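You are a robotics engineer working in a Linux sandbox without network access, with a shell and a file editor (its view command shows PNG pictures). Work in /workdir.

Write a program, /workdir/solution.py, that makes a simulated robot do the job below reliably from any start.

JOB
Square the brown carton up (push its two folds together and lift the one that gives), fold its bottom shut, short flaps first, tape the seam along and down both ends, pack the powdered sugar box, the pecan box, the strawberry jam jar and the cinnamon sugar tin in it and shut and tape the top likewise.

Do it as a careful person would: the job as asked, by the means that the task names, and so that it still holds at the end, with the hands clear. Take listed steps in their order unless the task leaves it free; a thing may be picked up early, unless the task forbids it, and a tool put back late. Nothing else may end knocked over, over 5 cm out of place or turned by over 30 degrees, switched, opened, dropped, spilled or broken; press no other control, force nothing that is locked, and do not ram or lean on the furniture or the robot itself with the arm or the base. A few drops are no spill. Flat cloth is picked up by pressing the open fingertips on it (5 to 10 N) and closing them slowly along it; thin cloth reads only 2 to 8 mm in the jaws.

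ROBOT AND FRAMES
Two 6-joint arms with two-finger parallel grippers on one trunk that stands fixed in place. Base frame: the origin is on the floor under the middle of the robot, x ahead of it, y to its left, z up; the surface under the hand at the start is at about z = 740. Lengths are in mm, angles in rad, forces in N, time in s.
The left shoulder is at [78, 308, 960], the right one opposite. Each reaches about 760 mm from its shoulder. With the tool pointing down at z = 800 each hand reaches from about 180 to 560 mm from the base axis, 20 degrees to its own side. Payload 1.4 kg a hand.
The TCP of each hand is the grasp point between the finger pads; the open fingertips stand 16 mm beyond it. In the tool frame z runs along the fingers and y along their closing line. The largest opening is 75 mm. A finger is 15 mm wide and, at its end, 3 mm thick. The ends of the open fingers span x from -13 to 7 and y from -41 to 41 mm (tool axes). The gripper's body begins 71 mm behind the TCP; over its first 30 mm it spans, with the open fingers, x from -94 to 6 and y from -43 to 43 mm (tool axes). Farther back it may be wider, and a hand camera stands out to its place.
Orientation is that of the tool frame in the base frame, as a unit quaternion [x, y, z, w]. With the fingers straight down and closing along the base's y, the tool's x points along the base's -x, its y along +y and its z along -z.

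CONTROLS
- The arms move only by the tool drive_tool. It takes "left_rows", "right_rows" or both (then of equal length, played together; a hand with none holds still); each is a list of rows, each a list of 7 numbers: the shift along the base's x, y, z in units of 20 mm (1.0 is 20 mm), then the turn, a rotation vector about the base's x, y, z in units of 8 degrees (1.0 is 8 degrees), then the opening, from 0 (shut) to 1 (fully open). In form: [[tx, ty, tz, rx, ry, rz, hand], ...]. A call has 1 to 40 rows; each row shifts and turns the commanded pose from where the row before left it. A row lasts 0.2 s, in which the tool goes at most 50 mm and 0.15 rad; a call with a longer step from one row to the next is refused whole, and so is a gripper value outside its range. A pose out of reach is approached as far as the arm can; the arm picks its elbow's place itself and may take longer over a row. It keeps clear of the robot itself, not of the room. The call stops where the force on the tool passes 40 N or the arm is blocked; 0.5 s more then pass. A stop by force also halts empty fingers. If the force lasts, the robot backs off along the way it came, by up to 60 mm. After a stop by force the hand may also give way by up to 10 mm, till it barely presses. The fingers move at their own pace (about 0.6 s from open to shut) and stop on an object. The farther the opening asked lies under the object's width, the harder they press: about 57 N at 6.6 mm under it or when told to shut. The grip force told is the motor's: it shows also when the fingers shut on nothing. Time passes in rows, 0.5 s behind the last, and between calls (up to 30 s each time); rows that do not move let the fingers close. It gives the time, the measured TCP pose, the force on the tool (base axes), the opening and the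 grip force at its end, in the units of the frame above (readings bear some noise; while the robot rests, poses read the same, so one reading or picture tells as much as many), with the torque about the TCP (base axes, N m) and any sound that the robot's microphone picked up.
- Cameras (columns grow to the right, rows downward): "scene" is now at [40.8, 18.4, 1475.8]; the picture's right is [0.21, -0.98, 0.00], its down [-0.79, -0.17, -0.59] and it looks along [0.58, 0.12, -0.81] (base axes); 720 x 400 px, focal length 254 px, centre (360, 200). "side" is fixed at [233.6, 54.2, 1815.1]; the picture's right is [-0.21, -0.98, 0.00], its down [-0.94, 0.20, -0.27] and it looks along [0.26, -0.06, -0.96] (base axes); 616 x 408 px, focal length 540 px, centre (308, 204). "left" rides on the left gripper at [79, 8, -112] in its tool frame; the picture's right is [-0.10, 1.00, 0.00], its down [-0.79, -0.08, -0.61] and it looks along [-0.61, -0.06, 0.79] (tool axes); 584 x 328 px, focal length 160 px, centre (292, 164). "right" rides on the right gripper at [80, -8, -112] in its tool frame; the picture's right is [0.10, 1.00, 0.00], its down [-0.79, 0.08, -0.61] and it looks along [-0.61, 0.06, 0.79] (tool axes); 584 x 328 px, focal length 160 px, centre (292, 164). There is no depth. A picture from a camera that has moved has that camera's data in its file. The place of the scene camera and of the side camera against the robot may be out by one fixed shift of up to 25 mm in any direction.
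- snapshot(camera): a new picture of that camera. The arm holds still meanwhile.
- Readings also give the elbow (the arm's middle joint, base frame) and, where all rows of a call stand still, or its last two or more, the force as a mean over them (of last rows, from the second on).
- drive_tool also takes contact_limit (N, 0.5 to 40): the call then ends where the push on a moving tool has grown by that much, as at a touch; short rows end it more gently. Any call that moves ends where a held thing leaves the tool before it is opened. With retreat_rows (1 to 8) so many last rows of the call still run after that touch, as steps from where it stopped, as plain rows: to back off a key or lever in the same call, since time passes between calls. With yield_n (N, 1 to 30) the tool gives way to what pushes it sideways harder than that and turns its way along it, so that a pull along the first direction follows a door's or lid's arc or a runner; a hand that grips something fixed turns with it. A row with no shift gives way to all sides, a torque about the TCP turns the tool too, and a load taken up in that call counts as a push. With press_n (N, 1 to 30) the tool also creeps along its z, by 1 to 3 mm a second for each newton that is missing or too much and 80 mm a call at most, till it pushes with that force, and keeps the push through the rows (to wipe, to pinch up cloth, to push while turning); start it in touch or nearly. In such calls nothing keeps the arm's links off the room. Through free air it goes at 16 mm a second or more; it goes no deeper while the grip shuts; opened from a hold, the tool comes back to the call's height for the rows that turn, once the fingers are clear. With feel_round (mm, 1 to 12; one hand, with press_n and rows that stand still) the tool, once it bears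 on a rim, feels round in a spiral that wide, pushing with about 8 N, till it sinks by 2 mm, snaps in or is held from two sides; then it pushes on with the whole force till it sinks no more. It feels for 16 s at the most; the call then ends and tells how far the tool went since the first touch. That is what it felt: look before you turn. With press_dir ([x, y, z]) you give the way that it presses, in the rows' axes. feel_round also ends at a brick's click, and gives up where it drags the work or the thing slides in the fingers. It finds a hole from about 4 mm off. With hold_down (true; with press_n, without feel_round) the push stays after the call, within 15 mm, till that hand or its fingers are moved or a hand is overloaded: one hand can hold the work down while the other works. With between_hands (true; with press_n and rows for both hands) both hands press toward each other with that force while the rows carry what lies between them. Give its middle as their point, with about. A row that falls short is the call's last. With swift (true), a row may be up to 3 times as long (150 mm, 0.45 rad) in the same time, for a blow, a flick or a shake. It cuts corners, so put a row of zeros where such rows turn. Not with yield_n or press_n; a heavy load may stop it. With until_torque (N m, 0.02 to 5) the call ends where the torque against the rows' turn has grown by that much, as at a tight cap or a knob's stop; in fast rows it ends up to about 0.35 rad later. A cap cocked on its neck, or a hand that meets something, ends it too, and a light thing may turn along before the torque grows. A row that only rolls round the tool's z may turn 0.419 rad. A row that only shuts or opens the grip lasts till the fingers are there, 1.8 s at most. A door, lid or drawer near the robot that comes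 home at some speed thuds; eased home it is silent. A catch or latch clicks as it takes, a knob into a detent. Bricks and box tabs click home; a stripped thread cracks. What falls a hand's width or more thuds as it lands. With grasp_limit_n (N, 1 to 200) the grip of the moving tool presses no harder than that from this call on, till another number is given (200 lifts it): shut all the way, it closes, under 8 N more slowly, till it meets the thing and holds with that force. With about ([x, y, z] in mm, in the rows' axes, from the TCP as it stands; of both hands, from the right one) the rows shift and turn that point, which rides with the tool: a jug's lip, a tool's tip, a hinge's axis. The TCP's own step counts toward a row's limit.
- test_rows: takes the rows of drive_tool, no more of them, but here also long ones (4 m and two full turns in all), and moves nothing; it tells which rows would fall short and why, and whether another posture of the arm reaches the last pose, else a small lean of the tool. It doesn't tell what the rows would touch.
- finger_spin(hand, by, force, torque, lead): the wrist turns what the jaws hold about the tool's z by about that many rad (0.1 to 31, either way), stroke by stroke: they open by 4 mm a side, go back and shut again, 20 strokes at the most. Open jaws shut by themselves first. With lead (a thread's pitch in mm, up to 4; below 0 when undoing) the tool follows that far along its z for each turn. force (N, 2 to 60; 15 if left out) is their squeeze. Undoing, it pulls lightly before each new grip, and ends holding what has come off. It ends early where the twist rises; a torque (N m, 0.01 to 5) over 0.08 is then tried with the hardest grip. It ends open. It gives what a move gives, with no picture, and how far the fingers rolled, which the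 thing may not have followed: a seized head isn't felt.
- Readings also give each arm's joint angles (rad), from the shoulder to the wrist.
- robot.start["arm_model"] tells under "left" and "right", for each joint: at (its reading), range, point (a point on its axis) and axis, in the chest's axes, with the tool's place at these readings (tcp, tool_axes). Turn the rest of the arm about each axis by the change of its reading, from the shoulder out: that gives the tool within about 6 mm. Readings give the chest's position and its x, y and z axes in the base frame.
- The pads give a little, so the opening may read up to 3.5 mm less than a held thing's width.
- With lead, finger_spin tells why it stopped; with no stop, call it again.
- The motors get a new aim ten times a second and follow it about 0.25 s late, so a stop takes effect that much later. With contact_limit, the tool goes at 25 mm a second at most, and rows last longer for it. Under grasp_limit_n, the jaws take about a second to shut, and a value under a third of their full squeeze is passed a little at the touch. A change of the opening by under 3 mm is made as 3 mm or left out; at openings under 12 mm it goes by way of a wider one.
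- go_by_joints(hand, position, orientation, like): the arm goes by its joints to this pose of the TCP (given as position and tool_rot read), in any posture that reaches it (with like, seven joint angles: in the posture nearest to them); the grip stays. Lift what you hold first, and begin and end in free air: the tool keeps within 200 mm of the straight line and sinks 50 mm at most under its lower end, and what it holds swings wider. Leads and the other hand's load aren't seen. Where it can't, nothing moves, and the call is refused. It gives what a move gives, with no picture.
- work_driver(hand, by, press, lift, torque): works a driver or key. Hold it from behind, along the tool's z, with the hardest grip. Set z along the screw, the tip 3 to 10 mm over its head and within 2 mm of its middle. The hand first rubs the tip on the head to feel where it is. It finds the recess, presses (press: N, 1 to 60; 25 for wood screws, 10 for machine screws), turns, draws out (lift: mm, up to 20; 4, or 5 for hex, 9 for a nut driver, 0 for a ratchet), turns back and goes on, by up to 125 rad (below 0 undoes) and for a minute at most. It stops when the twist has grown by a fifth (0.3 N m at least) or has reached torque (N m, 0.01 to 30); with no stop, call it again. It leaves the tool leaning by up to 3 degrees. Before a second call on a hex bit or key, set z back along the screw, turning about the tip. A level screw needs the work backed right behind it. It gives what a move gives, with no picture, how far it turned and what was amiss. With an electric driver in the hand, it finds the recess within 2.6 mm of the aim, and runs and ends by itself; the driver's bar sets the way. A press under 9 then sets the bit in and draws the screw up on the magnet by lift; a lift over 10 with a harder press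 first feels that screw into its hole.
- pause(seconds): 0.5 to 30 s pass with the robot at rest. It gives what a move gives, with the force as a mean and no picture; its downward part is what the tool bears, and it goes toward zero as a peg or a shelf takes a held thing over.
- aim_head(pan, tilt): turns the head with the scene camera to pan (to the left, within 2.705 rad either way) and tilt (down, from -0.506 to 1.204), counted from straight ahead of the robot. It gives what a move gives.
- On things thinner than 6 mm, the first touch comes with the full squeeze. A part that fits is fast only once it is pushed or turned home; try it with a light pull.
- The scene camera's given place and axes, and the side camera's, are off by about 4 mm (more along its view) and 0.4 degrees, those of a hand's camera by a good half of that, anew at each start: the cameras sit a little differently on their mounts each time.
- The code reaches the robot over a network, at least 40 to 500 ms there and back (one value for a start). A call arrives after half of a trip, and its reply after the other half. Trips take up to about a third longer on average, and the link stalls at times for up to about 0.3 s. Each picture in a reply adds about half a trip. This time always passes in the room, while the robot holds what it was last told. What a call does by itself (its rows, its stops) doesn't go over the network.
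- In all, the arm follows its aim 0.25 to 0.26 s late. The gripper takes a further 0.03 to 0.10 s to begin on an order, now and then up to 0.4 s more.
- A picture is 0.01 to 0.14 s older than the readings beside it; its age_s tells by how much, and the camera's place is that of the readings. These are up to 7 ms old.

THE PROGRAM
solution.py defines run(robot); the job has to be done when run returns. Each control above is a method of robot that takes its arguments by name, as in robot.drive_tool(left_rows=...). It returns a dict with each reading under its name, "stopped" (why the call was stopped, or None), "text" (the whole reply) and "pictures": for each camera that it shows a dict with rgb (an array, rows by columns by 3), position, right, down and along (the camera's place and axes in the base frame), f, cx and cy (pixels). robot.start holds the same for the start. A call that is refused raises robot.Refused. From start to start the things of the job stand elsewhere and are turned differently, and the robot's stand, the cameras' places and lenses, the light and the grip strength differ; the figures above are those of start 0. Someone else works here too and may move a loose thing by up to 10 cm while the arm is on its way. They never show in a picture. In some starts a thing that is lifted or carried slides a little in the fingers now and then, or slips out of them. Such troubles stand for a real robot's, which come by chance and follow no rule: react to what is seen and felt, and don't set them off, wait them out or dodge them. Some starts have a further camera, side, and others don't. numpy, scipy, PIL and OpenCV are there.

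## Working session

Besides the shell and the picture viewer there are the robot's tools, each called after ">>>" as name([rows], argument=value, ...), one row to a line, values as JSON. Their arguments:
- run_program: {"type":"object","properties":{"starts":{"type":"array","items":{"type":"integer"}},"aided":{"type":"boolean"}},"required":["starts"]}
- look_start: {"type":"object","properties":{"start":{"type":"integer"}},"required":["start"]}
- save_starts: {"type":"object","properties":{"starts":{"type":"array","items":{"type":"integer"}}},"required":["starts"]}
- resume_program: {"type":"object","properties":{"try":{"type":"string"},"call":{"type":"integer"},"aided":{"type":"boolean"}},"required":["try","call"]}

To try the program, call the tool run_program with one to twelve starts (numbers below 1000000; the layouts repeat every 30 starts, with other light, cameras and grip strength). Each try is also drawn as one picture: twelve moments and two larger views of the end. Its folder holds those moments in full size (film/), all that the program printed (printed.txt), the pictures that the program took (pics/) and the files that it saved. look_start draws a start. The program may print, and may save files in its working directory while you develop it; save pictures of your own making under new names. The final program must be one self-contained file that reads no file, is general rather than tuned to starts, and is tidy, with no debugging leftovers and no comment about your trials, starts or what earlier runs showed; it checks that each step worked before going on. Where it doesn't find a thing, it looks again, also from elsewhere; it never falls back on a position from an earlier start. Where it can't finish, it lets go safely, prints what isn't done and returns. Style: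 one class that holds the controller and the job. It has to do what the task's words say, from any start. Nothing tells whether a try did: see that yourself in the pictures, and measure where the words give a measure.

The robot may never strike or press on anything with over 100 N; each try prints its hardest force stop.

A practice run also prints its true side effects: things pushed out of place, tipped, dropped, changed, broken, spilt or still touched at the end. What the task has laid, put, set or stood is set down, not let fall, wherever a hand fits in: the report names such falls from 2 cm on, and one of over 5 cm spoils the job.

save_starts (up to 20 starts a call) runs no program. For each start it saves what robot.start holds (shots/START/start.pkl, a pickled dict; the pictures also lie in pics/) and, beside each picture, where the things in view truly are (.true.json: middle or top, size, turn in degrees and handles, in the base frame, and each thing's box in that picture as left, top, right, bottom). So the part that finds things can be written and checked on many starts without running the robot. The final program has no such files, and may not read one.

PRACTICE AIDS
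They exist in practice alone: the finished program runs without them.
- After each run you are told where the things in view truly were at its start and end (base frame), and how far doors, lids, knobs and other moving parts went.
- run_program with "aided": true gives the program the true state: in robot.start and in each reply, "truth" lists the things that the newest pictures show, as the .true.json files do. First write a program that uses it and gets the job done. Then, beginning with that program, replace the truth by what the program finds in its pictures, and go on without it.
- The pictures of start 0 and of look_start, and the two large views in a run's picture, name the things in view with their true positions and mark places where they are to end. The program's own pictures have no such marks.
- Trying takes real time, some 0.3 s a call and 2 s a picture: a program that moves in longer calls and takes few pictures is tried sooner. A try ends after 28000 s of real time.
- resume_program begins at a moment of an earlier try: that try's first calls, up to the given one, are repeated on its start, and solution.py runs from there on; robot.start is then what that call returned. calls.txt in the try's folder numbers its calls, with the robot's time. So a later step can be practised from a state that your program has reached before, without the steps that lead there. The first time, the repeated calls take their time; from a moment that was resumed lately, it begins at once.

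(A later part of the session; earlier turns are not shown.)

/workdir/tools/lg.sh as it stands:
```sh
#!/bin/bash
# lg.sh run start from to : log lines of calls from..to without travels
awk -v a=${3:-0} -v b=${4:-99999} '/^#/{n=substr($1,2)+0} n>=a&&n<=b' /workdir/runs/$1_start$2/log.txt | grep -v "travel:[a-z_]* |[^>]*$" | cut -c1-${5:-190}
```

View /workdir/runs/112_start121/film.png

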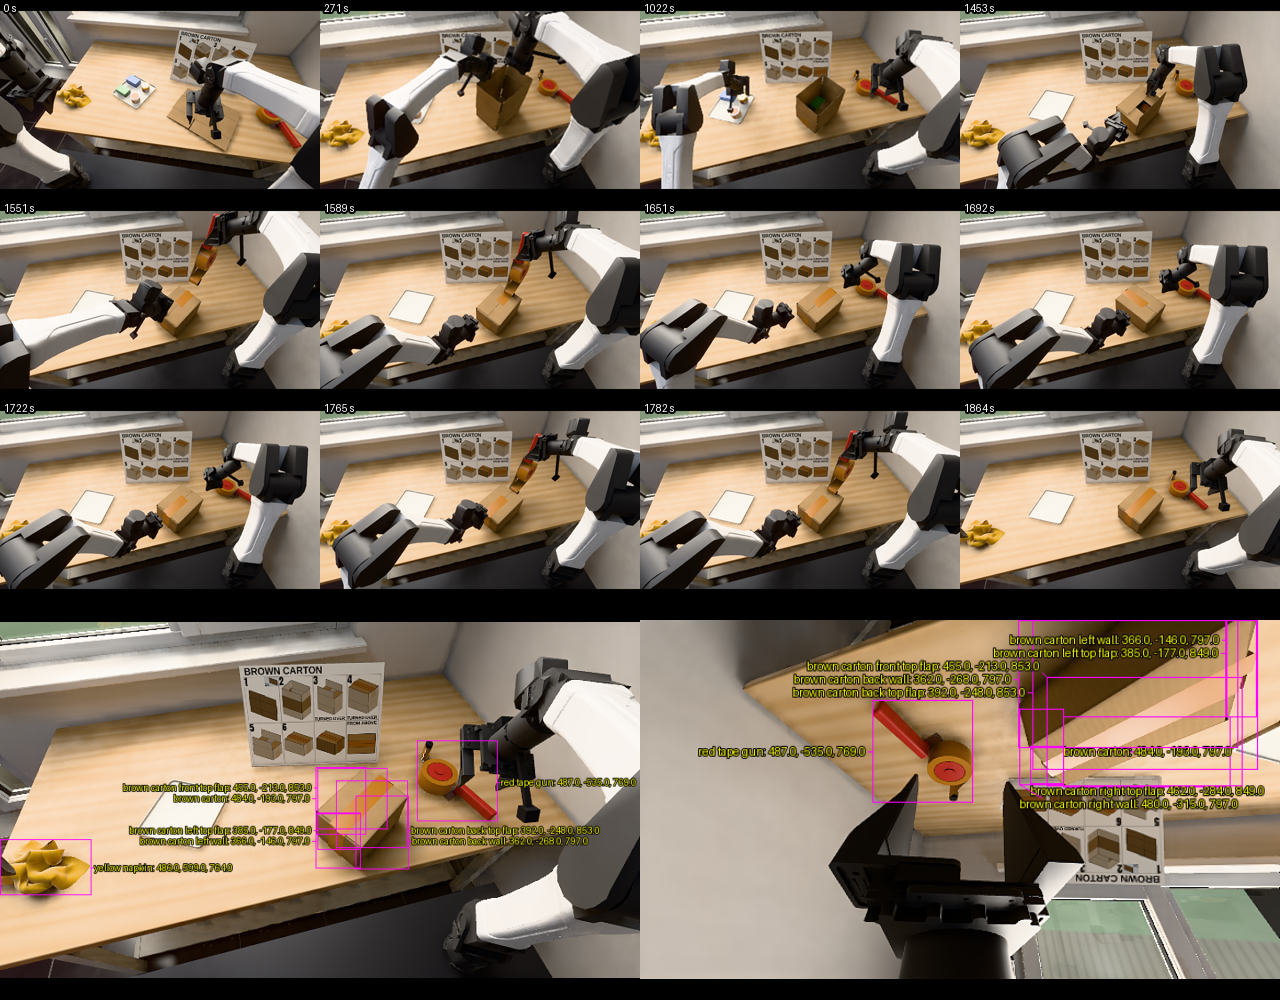

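```bash
cd /workdir; tools/lg.sh 112 121 642 1007 170 | grep "bring_to_spot\|==\|tape \|pick:1[38]" | cut -c1-170 | head -60; awk 'length>120{print FILENAME": "FNR": "length}' src/*.py
```

```text
#660 pick:13 l(-300,453,21) e(1,-2,-1) F(0,1,-1) w57 sugar(-295,452,22) h4,36 | c 415,-227,58 yaw -57 th 88 
#661 pick:18 l(-301,454,86) e(-1,0,4) F(0,0,0) w53 sugar(-295,452,79) h58,43 | c 415,-227,58 yaw -57 th 88 
== pack the things 1 (call 670)
#681 pick:13 r(-197,65,24) e(0,-2,-1) F(0,0,0) w49 sugar(-205,59,18) h0,36 | c 415,-227,58 yaw -57 th 88 
#682 pick:18 r(-197,68,87) e(1,1,2) F(0,0,-1) w49 sugar(-206,62,80) h61,37 | c 415,-227,58 yaw -57 th 88 
== fold the short top flaps 0 (call 694)
== fold the short top flaps 1 (call 711)
== fold the long top flaps 0 (call 746)
   tape scene {} .
  #797 look_at tape  r79/69 d(3,-2,3) (7,-5,0)
  #802 look_at tape  r80/67 d(3,-3,7) (7,-5,1)
   tape scene {} ##
== tape the top 0 (call 822)
   tape scene {} #
   tape scene {} ##
== tape the top 1 (call 866)
#876 bring_to_spot:8 l(-114,1,77) e(-10,1,-12) F(5,0,-2) w0 r(123,-1,80) e(19,-1,-1) F(-3,1,-1) w0 | c 418,-218,57 yaw -53 th 88 
#877 bring_to_spot:9 l(-113,3,79) e(-9,3,-10) F(9,-1,-3) w0 r(120,-3,80) e(16,-3,-1) F(-6,1,0) w0 | c 418,-218,57 yaw -53 th 88 
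#878 bring_to_spot:10 l(-109,19,68) e(-17,-1,-21) F(7,-1,0) w0 r(124,-6,80) e(10,0,-1) F(-6,0,2) w0 | c 418,-223,57 yaw -55 th 88 
#880 bring_to_spot:19 l(-105,35,66) e(-19,-7,-23) F(6,0,2) w0 r(126,-9,80) e(11,0,-1) F(-6,1,1) w0 | c 420,-228,57 yaw -57 th 88 
#882 bring_to_spot:19 l(-106,52,66) e(-18,-6,-23) F(7,-1,0) w0 r(125,0,81) e(13,1,0) F(-6,1,0) w0 | c 428,-226,58 yaw -60 th 88 
#883 let_go:bring_to_spot l(-150,34,76) e(1,-1,1) F(-1,0,0) w0 r(158,-37,130) e(0,-1,-1) F(0,0,1) w0 | c 429,-227,57 yaw -61 th 88 
   tape scene {} ....########
   tape scene {'end': -1} ...
   tape right {'end': 1} ###
#899 bring_to_spot:8 l(-44,83,87) e(-2,9,-2) F(1,-1,-1) w0 r(3,-79,78) e(3,-5,-3) F(-1,1,0) w0 | c 436,-224,57 yaw -58 th 88 
#900 bring_to_spot:9 l(-43,81,88) e(-1,7,-1) F(2,-5,-1) w0 r(2,-78,78) e(2,-4,-3) F(-2,4,0) w0 | c 436,-224,57 yaw -58 th 88 
#901 bring_to_spot:10 l(-85,-35,79) e(-8,5,-10) F(7,1,-1) w0 r(73,0,80) e(2,-2,-1) F(-4,-1,1) w0 | c 437,-209,57 yaw -148 th 88 
#903 bring_to_spot:19 l(-62,68,83) e(3,6,-6) F(0,-7,-1) w0 r(-35,-89,81) e(2,0,0) F(-1,4,0) w0 | c 426,-222,57 yaw -146 th 88 
#905 bring_to_spot:19 l(-34,76,83) e(3,6,-6) F(0,-6,-1) w0 r(-23,-83,82) e(4,0,1) F(-1,4,0) w0 | c 425,-224,57 yaw -147 th 88 
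#906 let_go:bring_to_spot l(-42,115,92) e(-1,0,-1) F(0,3,2) w0 r(-54,-119,132) e(0,-1,0) F(0,0,0) w0 | c 425,-224,57 yaw -147 th 88 
#918 bring_to_spot:8 l(-115,-41,89) e(-12,1,0) F(1,1,0) w0 r(112,0,79) e(8,0,-2) F(-2,-1,-2) w0 | c 429,-222,57 yaw -147 th 88 
#919 bring_to_spot:9 l(-112,-41,90) e(-8,1,1) F(5,1,0) w0 r(111,-1,79) e(7,-1,-2) F(-6,-1,-1) w0 | c 429,-222,57 yaw -147 th 88 
#920 bring_to_spot:10 l(28,-111,79) e(-1,-7,-10) F(0,5,0) w0 r(2,111,82) e(0,5,1) F(1,-5,0) w0 | c 433,-210,57 yaw -53 th 88 
#922 bring_to_spot:19 l(-103,-32,76) e(-10,0,-13) F(4,0,1) w0 r(120,-50,82) e(2,5,1) F(-4,-1,2) w0 | c 424,-223,57 yaw -58 th 88 
#924 bring_to_spot:19 l(-105,-16,78) e(-10,-2,-11) F(6,0,0) w0 r(118,-25,82) e(2,6,1) F(-4,-1,1) w0 | c 423,-225,57 yaw -58 th 88 
#925 let_go:bring_to_spot l(-146,-28,90) e(1,-2,3) F(-6,0,5) w0 r(151,-60,132) e(0,-1,0) F(0,0,1) w0 | c 423,-225,57 yaw -58 th 88 
  #928 look_at tape  r80/74 d(1,-1,1) (4,-7,0)
  #931 look_at tape  r79/67 d(1,-3,-1) (4,-7,1)
   tape scene {} .
   tape scene {} ##
== tape the top 2 (call 978)
   tape scene {} ############
   tape scene {'end': -1} ###
   tape right {'end': 1} ###
== put the tape gun back 0 (call 982)
  #987 look_at tape  r72/62 d(0,0,-2) (10,-2,0)
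  #991 look_at tape  r67/60 d(1,-3,2) (10,-2,0)
  #1006 look_at tape  r75/44 d(0,3,1) (7,-4,0)
src/b_ctl.py: 168: 121
src/c_see.py: 50: 122
src/c_see.py: 56: 129
src/c_see.py: 76: 121
src/c_see.py: 120: 125
src/c_see.py: 155: 123
src/c_see.py: 212: 124
src/c_things.py: 20: 125
src/c_things.py: 58: 125
src/c_things.py: 170: 122
src/d_open.py: 109: 124
src/d_open.py: 132: 122
src/d_open.py: 200: 121
src/e_flaps.py: 39: 121
src/f_tape.py: 44: 122
src/f_tape.py: 107: 135
src/f_tape.py: 179: 123
src/h_pack.py: 28: 137
src/z_main.py: 82: 121
```

```bash
cd /workdir; cat src/a_head.py src/c_see.py
```

```text
"""Squares a flat carton, folds and tapes its bottom, packs four things, and shuts and tapes its top.

Lengths are in mm, angles in degrees and forces in N, all in the robot's base frame. In the
carton's own frame X runs along its length to the right, Y away from the robot and z up.
"""
import math
import re
from functools import reduce
from itertools import product
from types import SimpleNamespace as Record

import cv2
import numpy as np
from scipy.linalg import block_diag
from scipy.ndimage import map_coordinates
from scipy.spatial.transform import Rotation


class Trouble(Exception):
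    """A step has not gone as it should."""


def vec(*parts):
    return np.array(parts, float)


def unit(v):
    return np.asarray(v, float) / np.linalg.norm(v)


def sin(angle):
    return math.sin(math.radians(angle))


def cos(angle):
    return math.cos(math.radians(angle))


def atan2(y, x):
    return math.degrees(math.atan2(y, x))


def wrap(angle, period=360):
    return (angle + period / 2) % period - period / 2


def rot_x(a):
    return np.array([[1, 0, 0], [0, cos(a), -sin(a)], [0, sin(a), cos(a)]])


def rot_y(a):
    return np.array([[cos(a), 0, sin(a)], [0, 1, 0], [-sin(a), 0, cos(a)]])


def rot_z(a):
    return np.array([[cos(a), -sin(a), 0], [sin(a), cos(a), 0], [0, 0, 1]])


def turn_of(rot):
    """The rotation vector of a matrix, in degrees."""
    return np.degrees(Rotation.from_matrix(rot).as_rotvec())


def turned(turn):
    """The matrix of a rotation vector in degrees."""
    return Rotation.from_rotvec(np.radians(turn)).as_matrix()


def frame(z, x):
    """Axes with the given z, and x as near to the given one as can be."""
    z = unit(z)
    x = unit(x - z * (x @ z))
    return np.column_stack([x, np.cross(z, x), z])


def tool(heading, tilt, camera):
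    """Fingers down, the camera toward one heading, then the tips swung by tilt toward another."""
    return rot_z(heading) @ rot_y(-tilt) @ rot_z(camera - heading) @ np.diag([1., -1, -1])


def way(point=None, rot=None, at=(0, 0, 0), grip=None, force=None):
    """A waypoint: the tool's own point `at` comes to `point` and pushes there with `force`.

    What is left out stays as it was.
    """
    return Record(point=point, rot=rot, at=vec(*at), grip=grip, force=force)


def changed(record, **changes):
    return Record(**{**vars(record), **changes})


def moved(w, shift=0, **changes):
    return changed(w, **{'point': w.point + shift, **changes})


def block(origin, rot, low, high):
    """A solid box as (middle, axes, half sizes)."""
    low, high = vec(*low), vec(*high)
    return origin + rot @ (low + high) / 2, rot, np.abs(high - low) / 2


def edge_points(middle, axes, half):
    """Points along the edges of a box."""
    grid = np.array(list(product(*(np.linspace(-h, h, math.ceil(h / 9) + 1) for h in half))))
    return middle + grid[(np.abs(grid) >= half - 1e-6).sum(1) >= 2] @ axes.T


def box_plates(middle, axes, half):
    """The faces of a box. A plate is its middle, two half sides, and whether it is round and whether printed."""
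    sides = axes.T * half[:, None]
    return np.array([(middle + sign * sides[k], sides[k - 1], sides[k - 2], ZERO)
                     for k in range(3) for sign in (1, -1)])


def disc_plates(middle, radius, printed=False):
    """A level disc."""
    return np.array([(middle, (radius, 0, 0), (0, radius, 0), (1, printed, 0))], float)


def can_plates(foot, radius, height):
    """The faces of an upright cylinder."""
    side = np.array([((radius * .99, 0, height / 2), (0, radius * .197, 0), (0, 0, height / 2), ZERO)])
    return np.vstack([disc_plates(foot, radius), disc_plates(foot + UP * height, radius),
                      *(placed(side, foot, rot_z(angle)) for angle in np.arange(0, 360, 22.5))])


def placed(plates, origin, axes):
    """Plates that are given in a frame with this origin and these axes."""
    result = plates.copy()
    result[:, :3] = plates[:, :3] @ axes.T
    result[:, 0] += origin
    return result


def shifted(plates, pivot, move):
    """Plates turned about a pivot and shifted; the move is a shift and a rotation vector."""
    rot = turned(move[3:])
    return placed(plates, pivot - rot @ pivot + move[:3], rot)


def tube_plates(middle, axes, shear, upper, lower, flat):
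    """The carton's outer faces: four walls round the z of the axes, the flaps, and a flat one's slits."""
    x, y, z = axes.T
    slant, right, corner = x * cos(shear) + y * sin(shear), x * sin(shear) - y * cos(shear), CARD * sin(shear)
    walls = dict(left=(-100 * x, -right, slant, 70, 54.5), right=(100 * x, right, slant, 70, 54.5),
                 near=(-70 * slant, -y, x, 100, 56.5), far=(70 * slant, y, x, 100, 56.5))
    plates = [(middle + place + out * CARD, side * (half + corner), z * high, ZERO)
              for place, out, side, half, high in walls.values()]
    for sign, flaps in ((1, upper), (-1, lower)):
        for name, (place, out, side, half, high) in walls.items():
            reach = (sign * z * cos(flaps[name]) - out * sin(flaps[name])) * (high + 14.5) / 2
            plates.append((middle + place + out * CARD + sign * z * high + reach, side * half, reach, ZERO))
        if flat:
            plates.append((middle - 100 * x + 70 * slant + y * (CARD + .3) + sign * z * 91, x * 2, z * 35, (0, 1, 0)))
    return np.array(plates)


def first_hit(plates, origin, rays):
    """How far along each ray the nearest plate lies, and which one it is."""
    sides = np.stack([plates[:, 1], plates[:, 2], np.cross(plates[:, 1], plates[:, 2])], 2)
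    dual = np.linalg.inv(sides)
    start, run = dual @ (origin - plates[:, 0])[:, :, None], dual @ rays.T
    far = -start[:, 2] / (run[:, 2] + 1e-15)
    a, b = (np.abs(start[:, k] + far * run[:, k]) for k in (0, 1))
    inside = np.where(plates[:, 3, :1] > 0, np.hypot(a, b), np.maximum(a, b)) <= 1
    far = np.where(inside & (far > 12), far, 1e6)
    return far.min(0), far.argmin(0)


UP, ZERO, LEVEL = vec(0, 0, 1), vec(0, 0, 0), np.eye(3)
TABLE = 740.
HANDS = ('left', 'right')

# The arms: joint ranges, joint stiffness (N m/rad), the tool's axes at the wrist, the fingertips.
LOW, HIGH = vec(-148, -88, 2, -88, -88, -118), vec(148, 118, 168, 88, 88, 118)
LOWEST_AIM = LOW + vec(1, 1, 19, .5, .5, .5)
STIFFNESS = vec(80, 80, 80, 10, 10, 10)
FARTHEST_LEAD = 100.
FLANGE = rot_y(90)
TIP = vec(-3, 0, 16)
OPEN = 75.

# The carton between its creases, its card, its flaps' creases above the table, its shear when flat.
LENGTH, WIDTH, FLAP, CARD = 204., 144., 71.5, 3.8
HINGE_INVERTED, HINGE_UPRIGHT = 178.5, 109.
FLAT = 2
SIDES = ('left', 'right', 'near', 'far')
STRAIGHT, SHUT = dict.fromkeys(SIDES, 0), dict.fromkeys(SIDES, 90)

# From this angle on, a long flap is pressed down from above rather than taken in the fingers.
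LEANING = 42

# The tape gun as it lies, x along its handle toward the roller: its parts and the roller's middle.
GUN_PARTS = (((-153, -28, 16), (-20, -6, 42)), ((-21, -46, 0), (87, 62, 58)),
             ((87, -63, 0), (154, -22, 58)))
ROLLER = vec(143, -52, 29)

# Its red handle and core, and the tool's pose on the handle for taping and for just moving it.
GUN_RED = np.vstack([box_plates(*block(ZERO, LEVEL, (-153, -28, 14), (-27, -7, 44))),
                     disc_plates(vec(33, 8, 54), 37.5)])
TAPING_HOLD = way(vec(-50, -17, 29), rot_y(-22) @ frame(-UP, vec(1, 0, 0)))
MOVING_HOLDS = [way(vec(-68, -17, 29), tool(0, tilt, camera))
                for tilt, camera in ((42, 180), (28, 180), (12, 180), (12, 0), (-15, 0))]

# Blends of log red, green and blue in which things stand out from whatever is round them.
TINTS = dict(card=(-.4, -.4, -.2), blue=(-.6, 0, .6), green=(-.6, 1, -.4), red=(1, -1, 0), white=(-.5, -.2, .7),
             tape=(.7, 0, -.7))
BROWN, ANY_COLOUR = 'card tape', 'card tape red'

# Things by name: size, the radius of a round one's label, the tints of its face and edges, the turns to search.
THINGS = {'powdered sugar box': ((50, 80, 36), 0, 'blue', ANY_COLOUR, 180),
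          'pecan box': ((48, 76, 32), 0, 'green', ANY_COLOUR, 180),
          'strawberry jam jar': ((50, 50, 44), 19, 'white', ANY_COLOUR, 0),
          'cinnamon sugar tin': ((55, 55, 40), 22.5, 'red', ANY_COLOUR, 0),
          'tray': ((202, 202, 10), 0, 'white', 'white', 90),
          'tape gun': ((307, 125, 58), 0, 'red', 'red', 360)}

# The head's pan and tilt (rad) for the work, and for looking elsewhere.
GLANCES = ((-.25, .95), (.25, 1.1), (-.6, .8))

# Where the right hand looks for the tape gun.
LOOKOUT = way(vec(400, -540, 960), tool(-20, 15, 160))

# Edges: how many directions are told apart, the slope of a faint one, and the grey level lost in grain.
DIRECTIONS, FAINT, DARK = 12, .012, 50

# How far off the scene camera's pose and the joints' zeros may be, and a hand besides that.
SCENE_DOUBT, JOINT_DOUBT = (15, 15, 15, .4, .4, .4), (.8, .8, 1.2, 2, 2, 3.5)
HAND_DOUBT = vec(3, 3, 3, .9, .9, .9)


class Packer:
    """The controller of both arms, the cameras' measurements and the job."""

    def __init__(self, robot):
        self.robot = robot
        self.reply = robot.start
        self.arm = {}
        for hand, side in zip(HANDS, (1, -1)):
            arm = self.arm[hand] = Record(
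                side=side, base=vec(*self.reply['chest position']) + vec(60, 300 * side, 0),
                grip=min(OPEN, self.reply[hand + '_grip_width']), at=ZERO, bias=ZERO, offset=np.zeros(6),
                weight=None, cargo=[], outline=[], held_width=0)
            self.take_over(hand)
        self.scene_error = np.zeros(6)
        self.doubt = np.diag(np.square(SCENE_DOUBT + JOINT_DOUBT * 2))
        *self.things, self.tray, self.gun = (
            Record(name=name, size=vec(*size), disc=disc, tint=tint, edges=edges, period=period, foot=None, yaw=0,
                   held=None, done=False, grasp=None, relay=None)
            for name, (size, disc, tint, edges, period) in THINGS.items())
        for thing, end in zip(self.things, (-1, 1, -1, 1)):
            thing.end = end
        self.gun.home = self.gun.rest = self.gun.hold = None
        self.edge = self.carton = self.spot = None
        self.shapes, self.views, self.folded = {}, {}, []
        self.calibrated = self.gun.seen = False
        self.sealed = self.attempt = self.lost = self.veer = self.depth = 0

    # ------------------------------------------------------------------ fitting shapes to pictures

    def picture(self, camera, cargo=True):
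        """Takes a picture, with the camera's true pose and what the arms and their cargo hide."""
        shot = self.call('snapshot', camera=camera)['pictures'][camera]
        u, _, vt = np.linalg.svd(np.column_stack([shot['right'], shot['down'], shot['along']]))
        light = np.log(cv2.GaussianBlur(np.float32(shot['rgb']), (0, 0), .7) + DARK)
        view = Record(name=camera, place=vec(*shot['position']), axes=u @ vt, f=shot['f'], light=light,
                      centre=vec(shot['cx'], shot['cy']) - .5, fields={}, free=np.ones(light.shape[:2], np.float32),
                      arms=np.vstack([box_plates(*part) for hand in HANDS if hand != camera
                                      for part in self.arm_blocks(hand)]))
        if camera == 'scene':
            view.place, view.axes = view.place + self.scene_error[:3], turned(self.scene_error[3:]) @ view.axes
            view.pivot = view.place
            return view
        (read, read_rot), (point, rot) = self.reading(camera), self.pose(camera)
        view.place, view.axes = point + rot @ read_rot.T @ (view.place - read), rot @ read_rot.T @ view.axes
        view.pivot, half = self.where(camera), self.width(camera) / 2
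        finger = np.array([(7, -1, 18), (-13, 4, 18), (7, 4, 18), (7, 24, -62), (7, -1, -62), (-80, -1, -62)])
        finger = finger + (0, half, 0)
        body = [*product((6, -80), (-45, 45), (-64, -90)), (-11, -30, -150), (-11, 30, -150)]
        for corners in (finger, finger * (1, -1, 1), np.array(body), *self.arm[camera].outline * cargo):
            cv2.fillConvexPoly(view.free, cv2.convexHull(np.int32(self.project(view, point + corners @ rot.T))), 0)
        view.free = cv2.erode(view.free, np.ones((7, 7)))
        return view

    def arm_blocks(self, hand):
        places = self.forward(hand, self.joints(hand))[2]
        upper = block(places[1], frame(places[2] - places[1], vec(.01, 1, .02)), (-45, -45, 0), (45, 45, 300))
        return self.hand_blocks(hand, way(*self.pose(hand), grip=self.width(hand)), cargo=False) + [upper]

    @staticmethod
    def project(view, points):
        local = (points - view.place) @ view.axes
        return local[..., :2] / np.maximum(local[..., 2:], 5) * view.f + view.centre

    @staticmethod
    def rays(view, pixels):
        return np.column_stack([(pixels - view.centre) / view.f, np.ones(len(pixels))]) @ view.axes.T

    @staticmethod
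    def read(image, pixels):
        return map_coordinates(image, [pixels[..., 1], pixels[..., 0]], order=1, mode='nearest')

    @staticmethod
    def peek(view, image, pixels, layer=0):
        """The image's nearest pixels: rougher than `read`, and faster."""
        high, wide = view.free.shape
        columns, rows = (np.clip(pixels[..., k] + .5, 0, size - 1).astype(np.int32) for k, size in ((0, wide), (1, high)))
        return image.ravel()[(layer * high + rows) * wide + columns]

    def shows(self, view, points):
        """Which points are in the picture and not hidden by an arm."""
        pixels, depth = self.project(view, points), (points - view.place) @ view.axes[:, 2]
        return ((depth > 25) & (np.abs(pixels - view.centre) < view.centre - 3).all(1) & (self.peek(view, view.free, pixels) > 0)
                & (first_hit(view.arms, view.place, self.rays(view, pixels))[0] > depth))

    @staticmethod
    def edge_field(view, tint, blur):
        """The sharp edges in a tint, one layer for each direction, the layers set one below the other."""
        if (tint, 0) not in view.fields:
            blends = np.float32([TINTS[name] for name in tint.split()])
            image, layers = cv2.transform(view.light, blends), []
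            fine, broad = ([cv2.Sobel(soft, -1, *order) / 8 for order in ((1, 0), (0, 1))]
                           for soft in (image, cv2.GaussianBlur(image, (0, 0), 3)))
            y, x = np.mgrid[-4:5, -4:5]
            for a in np.arange(DIRECTIONS) * 180 / DIRECTIONS:
                line = np.exp(-((x * cos(a) + y * sin(a)) / .6) ** 2 - ((y * cos(a) - x * sin(a)) / 3.6) ** 2)
                slope = cv2.filter2D(cv2.addWeighted(fine[0], cos(a), fine[1], sin(a), 0), -1, line / line.sum())
                sharp = np.abs(slope) - np.abs(cv2.addWeighted(broad[0], cos(a), broad[1], sin(a), 0)) * 1.2
                layers.append(reduce(np.maximum, cv2.split(sharp), 0) ** 2)
            layers = np.array(layers)
            layers /= cv2.dilate(layers.max(0), np.ones((3, 3))) + FAINT ** 2
            if tint == BROWN:
                layers *= cv2.dilate(cv2.erode(np.clip(image[..., 1] * 14 - .8, 0, 1), np.ones((3, 3))), np.ones((7, 7)))
            view.fields[tint, 0] = layers.reshape(-1, layers.shape[2])
        if (tint, blur) not in view.fields:
            soft = cv2.GaussianBlur(view.fields[tint, 0], (0, 0), blur).reshape(DIRECTIONS, *view.free.shape)
            soft = np.minimum(1, (soft - soft.mean(0)) * (.9 + 1.6 * blur))
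            soft[:, [0, -1]] = soft[:, :, [0, -1]] = 0
            view.fields[tint, blur] = soft.reshape(-1, soft.shape[2])
        return view.fields[tint, blur]

    def contours(self, view, plates, hidden=True):
        """Points on the plates' rims that should show as edges, a few pixels apart."""
        nearest = max(40, np.linalg.norm(plates[:, 0] - view.place, axis=1).min())
        apart = min(3.5 if view.name == 'scene' else 7, np.abs(plates[:, 1:3]).max() * view.f / nearest / 4)
        spacing, marks = max(4, .8 * apart * nearest / view.f), []
        for k, plate in enumerate(plates):
            if plate[3, 0]:
                marks += [(k, 1, cos(a), sin(a), 0, -sin(a), cos(a)) for a in range(0, 360, 6)]
            for side, sign in () if plate[3, 0] else product((1, 2), (1, -1)):
                count = max(1, round(2 * np.linalg.norm(plate[side]) / spacing))
                marks += [(k, 1, u, sign, 0, 1, 0) if side == 1 else (k, 1, sign, u, 0, 0, 1)
                          for u in (2 * np.arange(count) + 1) / count - 1]
        marks = np.array(marks)
        index, mix = marks[:, 0].astype(int), marks[:, 1:4]
        points, run = (np.einsum('nk,nkd->nd', part, plates[index, :3]) for part in (mix, marks[:, 4:]))
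        pixels, depth = self.project(view, points), (points - view.place) @ view.axes[:, 2]
        tangent = self.project(view, points + run / np.linalg.norm(run, axis=1)[:, None]) - pixels
        stretch = np.linalg.norm(tangent, axis=1)
        normal = tangent[:, ::-1] * (1, -1) / (stretch[:, None] + 1e-9)
        aside = np.maximum(1.2, 2.5 * view.f / np.maximum(depth, 25))[:, None] * normal
        (far_a, hit_a), (far_b, hit_b) = (first_hit(plates, view.place, self.rays(view, pixels + sign * aside))
                                          for sign in (1, -1))
        facing = np.cross(plates[:, 1], plates[:, 2])
        facing /= np.linalg.norm(facing, axis=1)[:, None]
        rim = (far_a > 1e5) != (far_b > 1e5)
        jump = np.abs(((plates[hit_a, 0] - plates[hit_b, 0]) * facing[hit_a]).sum(1))
        crease = (np.abs((facing[hit_a] * facing[hit_b]).sum(1)) < .8) & (far_a + far_b > 2 * depth - 1)
        real = (np.maximum(far_a, far_b) > 1e5) | crease | ((jump > 6) & (np.abs(far_a - far_b) > 9 + .01 * depth))
        real |= plates[index, 3, 1] > 0
        real &= first_hit(plates * vec(1, .99, .99, 1)[:, None], view.place, self.rays(view, pixels))[0] > depth - 3
        real &= (stretch * depth > .25 * view.f) & (self.shows(view, points) if hidden else True)
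        kept = np.flatnonzero(real)[np.argsort(~rim[real], kind='stable')]
        kept = kept[np.unique(np.floor(pixels[kept] / apart) @ (1, 1e5), return_index=True)[1]]
        normal = (normal * np.where(far_a > far_b, 1, -1)[:, None])[kept]
        return Record(index=index[kept], mix=mix[kept], points=points[kept], pixels=pixels[kept], normal=normal,
                      rim=rim[kept], layer=np.int32(np.round(np.arctan2(*normal.T[::-1]) / np.pi * DIRECTIONS)) % DIRECTIONS)

    def match(self, view, tint, blur, pixels, layer):
        """How well each point lies on an edge that runs its way, up to 1."""
        return self.peek(view, self.edge_field(view, tint, blur), pixels, layer)

    def fit(self, view, build, start, doubt, tint):
        """Moves the parameters of a shape, within their covariance, till its edges lie on the picture's.

        Tells the parameters and their new covariance, how many points should show, the share of
        these that do, and a score to compare fits by.
        """
        root, count, random = np.linalg.cholesky(doubt), len(start), np.random.default_rng(0)

        def linear(change):
            marks = self.contours(view, build(start + root @ change))
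            nudged = [self.project(view, np.einsum('nk,nkd->nd', marks.mix,
                                                   build(start + root @ (change + step))[marks.index, :3]))
                      for step in np.eye(count) / 20]
            return marks, (np.array(nudged) - marks.pixels) * 20

        def search(base, crowd, blurs):
            """Breeds the changes that match best, from blurred edges to sharp ones; the best comes first."""
            for blur in blurs:
                mixes = random.integers(50, size=(3, 500))
                pixels = marks.pixels + np.tensordot(crowd - base, slopes, 1)
                worth = self.match(view, tint, blur, pixels, marks.layer).sum(1) * .4 - (crowd ** 2).sum(1) / 2
                best = crowd[np.argsort(-worth)[:50]]
                crowd = np.vstack([best, best[mixes[0]] + .45 * (best[mixes[1]] - best[mixes[2]])])
            return crowd

        change = np.zeros(count)
        marks, slopes = linear(change)
        if len(marks.index) < 8:
            return Record(values=start, doubt=doubt, points=0, share=0., score=0.)
        _, sway, modes = np.linalg.svd((slopes * marks.normal).sum(2).T / math.sqrt(len(marks.index)), full_matrices=False)
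        modes = modes[:max(1, (sway > .4).sum())]
        crowd = random.normal(size=(1200, len(modes))) * random.uniform(.4, 1.5, (1200, 1)) @ modes
        if sway[0] > 6 and view.name in HANDS:
            crowd = search(change, np.vstack([crowd, -crowd]), (8, 8, 4, 4))
            change = crowd[0]
            marks, slopes = linear(change)
        change = search(change, crowd, (4, 4, 2, 2, 2, 1, 1) if sway[0] > 3 else (2, 2, 1, 1, 1))[0]
        for reach in (2.5, 1.7, 1.2):
            marks, slopes = linear(change)
            across, offsets = (slopes * marks.normal).sum(2).T, np.arange(-6, 6.1, .5)
            probes = marks.pixels[:, None] + offsets[:, None] * marks.normal[:, None]
            probes[..., 1] += marks.layer[:, None] * len(view.free)
            profile = self.read(self.edge_field(view, tint, 0), probes)
            base = change
            for _ in range(3):
                miss = offsets - (across @ (change - base))[:, None]
                pull = profile * np.exp(-(miss / reach) ** 2 / 2)
                support = pull.sum(1)
                weight = (.8 if view.name == 'scene' else .25) * support / (support + 1)
                knowledge = across.T @ (across * weight[:, None]) + np.eye(count)
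                error = (pull * miss).sum(1) / (support + 1e-9)
                change = change + np.linalg.solve(knowledge, 1.4 * across.T @ (weight * error) - change)
        found = (profile * np.exp(-(miss / 2) ** 2 / 2)).max(1)
        return Record(values=start + root @ change, doubt=root @ np.linalg.inv(knowledge) @ root.T, points=len(found),
                      share=found.sum() / max(1, len(found)), score=(found - .45).sum() - change @ change / 2)

    def scan(self, view, build, tint, middle, reach, heading, period):
        """The best few (x, y, yaw) near a place where a shape's outline stands out in its tint."""
        scale = view.f / max(60, (middle - view.place) @ view.axes[:, 2])
        radius = np.linalg.norm(self.contours(view, build(vec(*middle[:2], 0)), False).points - middle, axis=1).max()
        step = np.clip(radius / 16, 1.4 / scale, 4.5 / scale)
        turns = heading + period * np.linspace(-.5, .5, 1 + int(period * radius / step / 80), endpoint=False)
        shifts = np.array(list(product(np.arange(-reach, reach + 1, step), repeat=2))) @ np.eye(2, 3)
        shifts = shifts[middle[0] + shifts[:, 0] > min(middle[0], self.edge)]
        image, scores = view.light @ np.float32(TINTS[tint]), []
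        for yaw in turns:
            marks = self.contours(view, build(vec(*middle[:2], yaw)), False)
            rim = np.flatnonzero(marks.rim)[::1 + marks.rim.sum() // 50]
            pixels, aside = self.project(view, marks.points[rim] + shifts[:, None]), marks.normal[rim] * step * scale
            contrast = self.peek(view, image, pixels - aside) - self.peek(view, image, pixels + aside)
            scores.append((np.tanh(contrast / .1) * self.peek(view, view.free, pixels)).mean(1))
        scores, found = np.array(scores), []
        for _ in range(3):
            turn, k = np.unravel_index(scores.argmax(), scores.shape)
            found.append(Record(values=vec(*(middle + shifts[k])[:2], turns[turn]), score=scores.max()))
            near = np.abs(wrap(turns - turns[turn], period or 360)) < 20
            scores[np.ix_(near, np.linalg.norm(shifts - shifts[k], axis=1) < 30)] = -1
        return found

    def link(self, view, count):
        """How so many values of a shape and a camera's pose follow from these values and all the errors."""
        link = np.eye(count + 6, count + 30)
        if view.name in HANDS:
            own = 6 + 6 * HANDS.index(view.name)
            places, axes = self.forward(view.name, self.joints(view.name))[2:]
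            link[count:, count:] = np.eye(6, 30, 12 + own)
            link[count:, count + own:count + own + 6] = np.hstack([np.radians(np.cross(axes, view.pivot - places)), axes]).T
        return link

    def measure(self, views, build, start, spread, tint, least=.5):
        """Fits a shape to several pictures, and learns from them how far off the cameras and hands are.

        A Kalman filter's state holds the shape's values, the scene camera's error, each arm's joint
        offsets and each hand's passing error. Where a fit is poor, that arm's offsets are doubted anew.
        The more a fit would move a camera, the better it has to be.
        """
        def fit_within(doubt):
            prior = link @ doubt @ link.T + np.eye(n + 6) * 1e-6
            fit = self.fit(view, lambda v: shifted(build(v[:n]), view.pivot, -v[n:]), link @ state, prior, tint)
            needed = least + .004 * max(0, np.linalg.norm(fit.values[n:-3]) - 12)
            return changed(fit, prior=prior, whole=doubt, good=fit.share > needed and fit.points > 14)

        n, hands = len(start), [view.name for view in views if view.name in HANDS]
        state, fits = np.concatenate([start, np.zeros(30)]), {}
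        doubt = block_diag(np.diag(np.square(spread)), self.doubt * bool(hands), np.diag(np.tile(HAND_DOUBT, 2) ** 2))
        for view in views:
            link, anew = self.link(view, n), np.zeros(n + 30)
            anew[n + 6:n + 18] = np.square(JOINT_DOUBT * 2) * np.repeat([view.name == hand for hand in HANDS], 6)
            fit = fit_within(doubt + np.diag(anew) / 200)
            if fit.share < .56 and anew.any():
                other = fit_within(doubt + np.diag(anew) * 1.5)
                fit = other if other.score > fit.score + 6 and other.points > 30 else fit
            fits[view.name], view.share = fit, fit.share * fit.good
            if fit.good:
                rot = turned(fit.values[-3:])
                view.place = view.pivot + rot @ (view.place - view.pivot) + fit.values[n:-3]
                view.axes = rot @ view.axes
                gain = fit.whole @ link.T @ np.linalg.inv(fit.prior)
                state = state + gain @ (fit.values - link @ state)
                doubt = fit.whole - gain @ (fit.prior - fit.doubt) @ gain.T
        if hands:
            self.doubt = doubt[n:n + 18, n:n + 18]
            self.scene_error = self.scene_error + state[n:n + 6]
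            for k, arm in enumerate(self.arm.values()):
                offset = state[n + 6 + 6 * k:n + 12 + 6 * k]
                arm.offset, arm.q = arm.offset + offset, arm.q + offset
                arm.bias = arm.bias + state[n + 18 + 6 * k:n + 21 + 6 * k]
        return state[:n], fits
```

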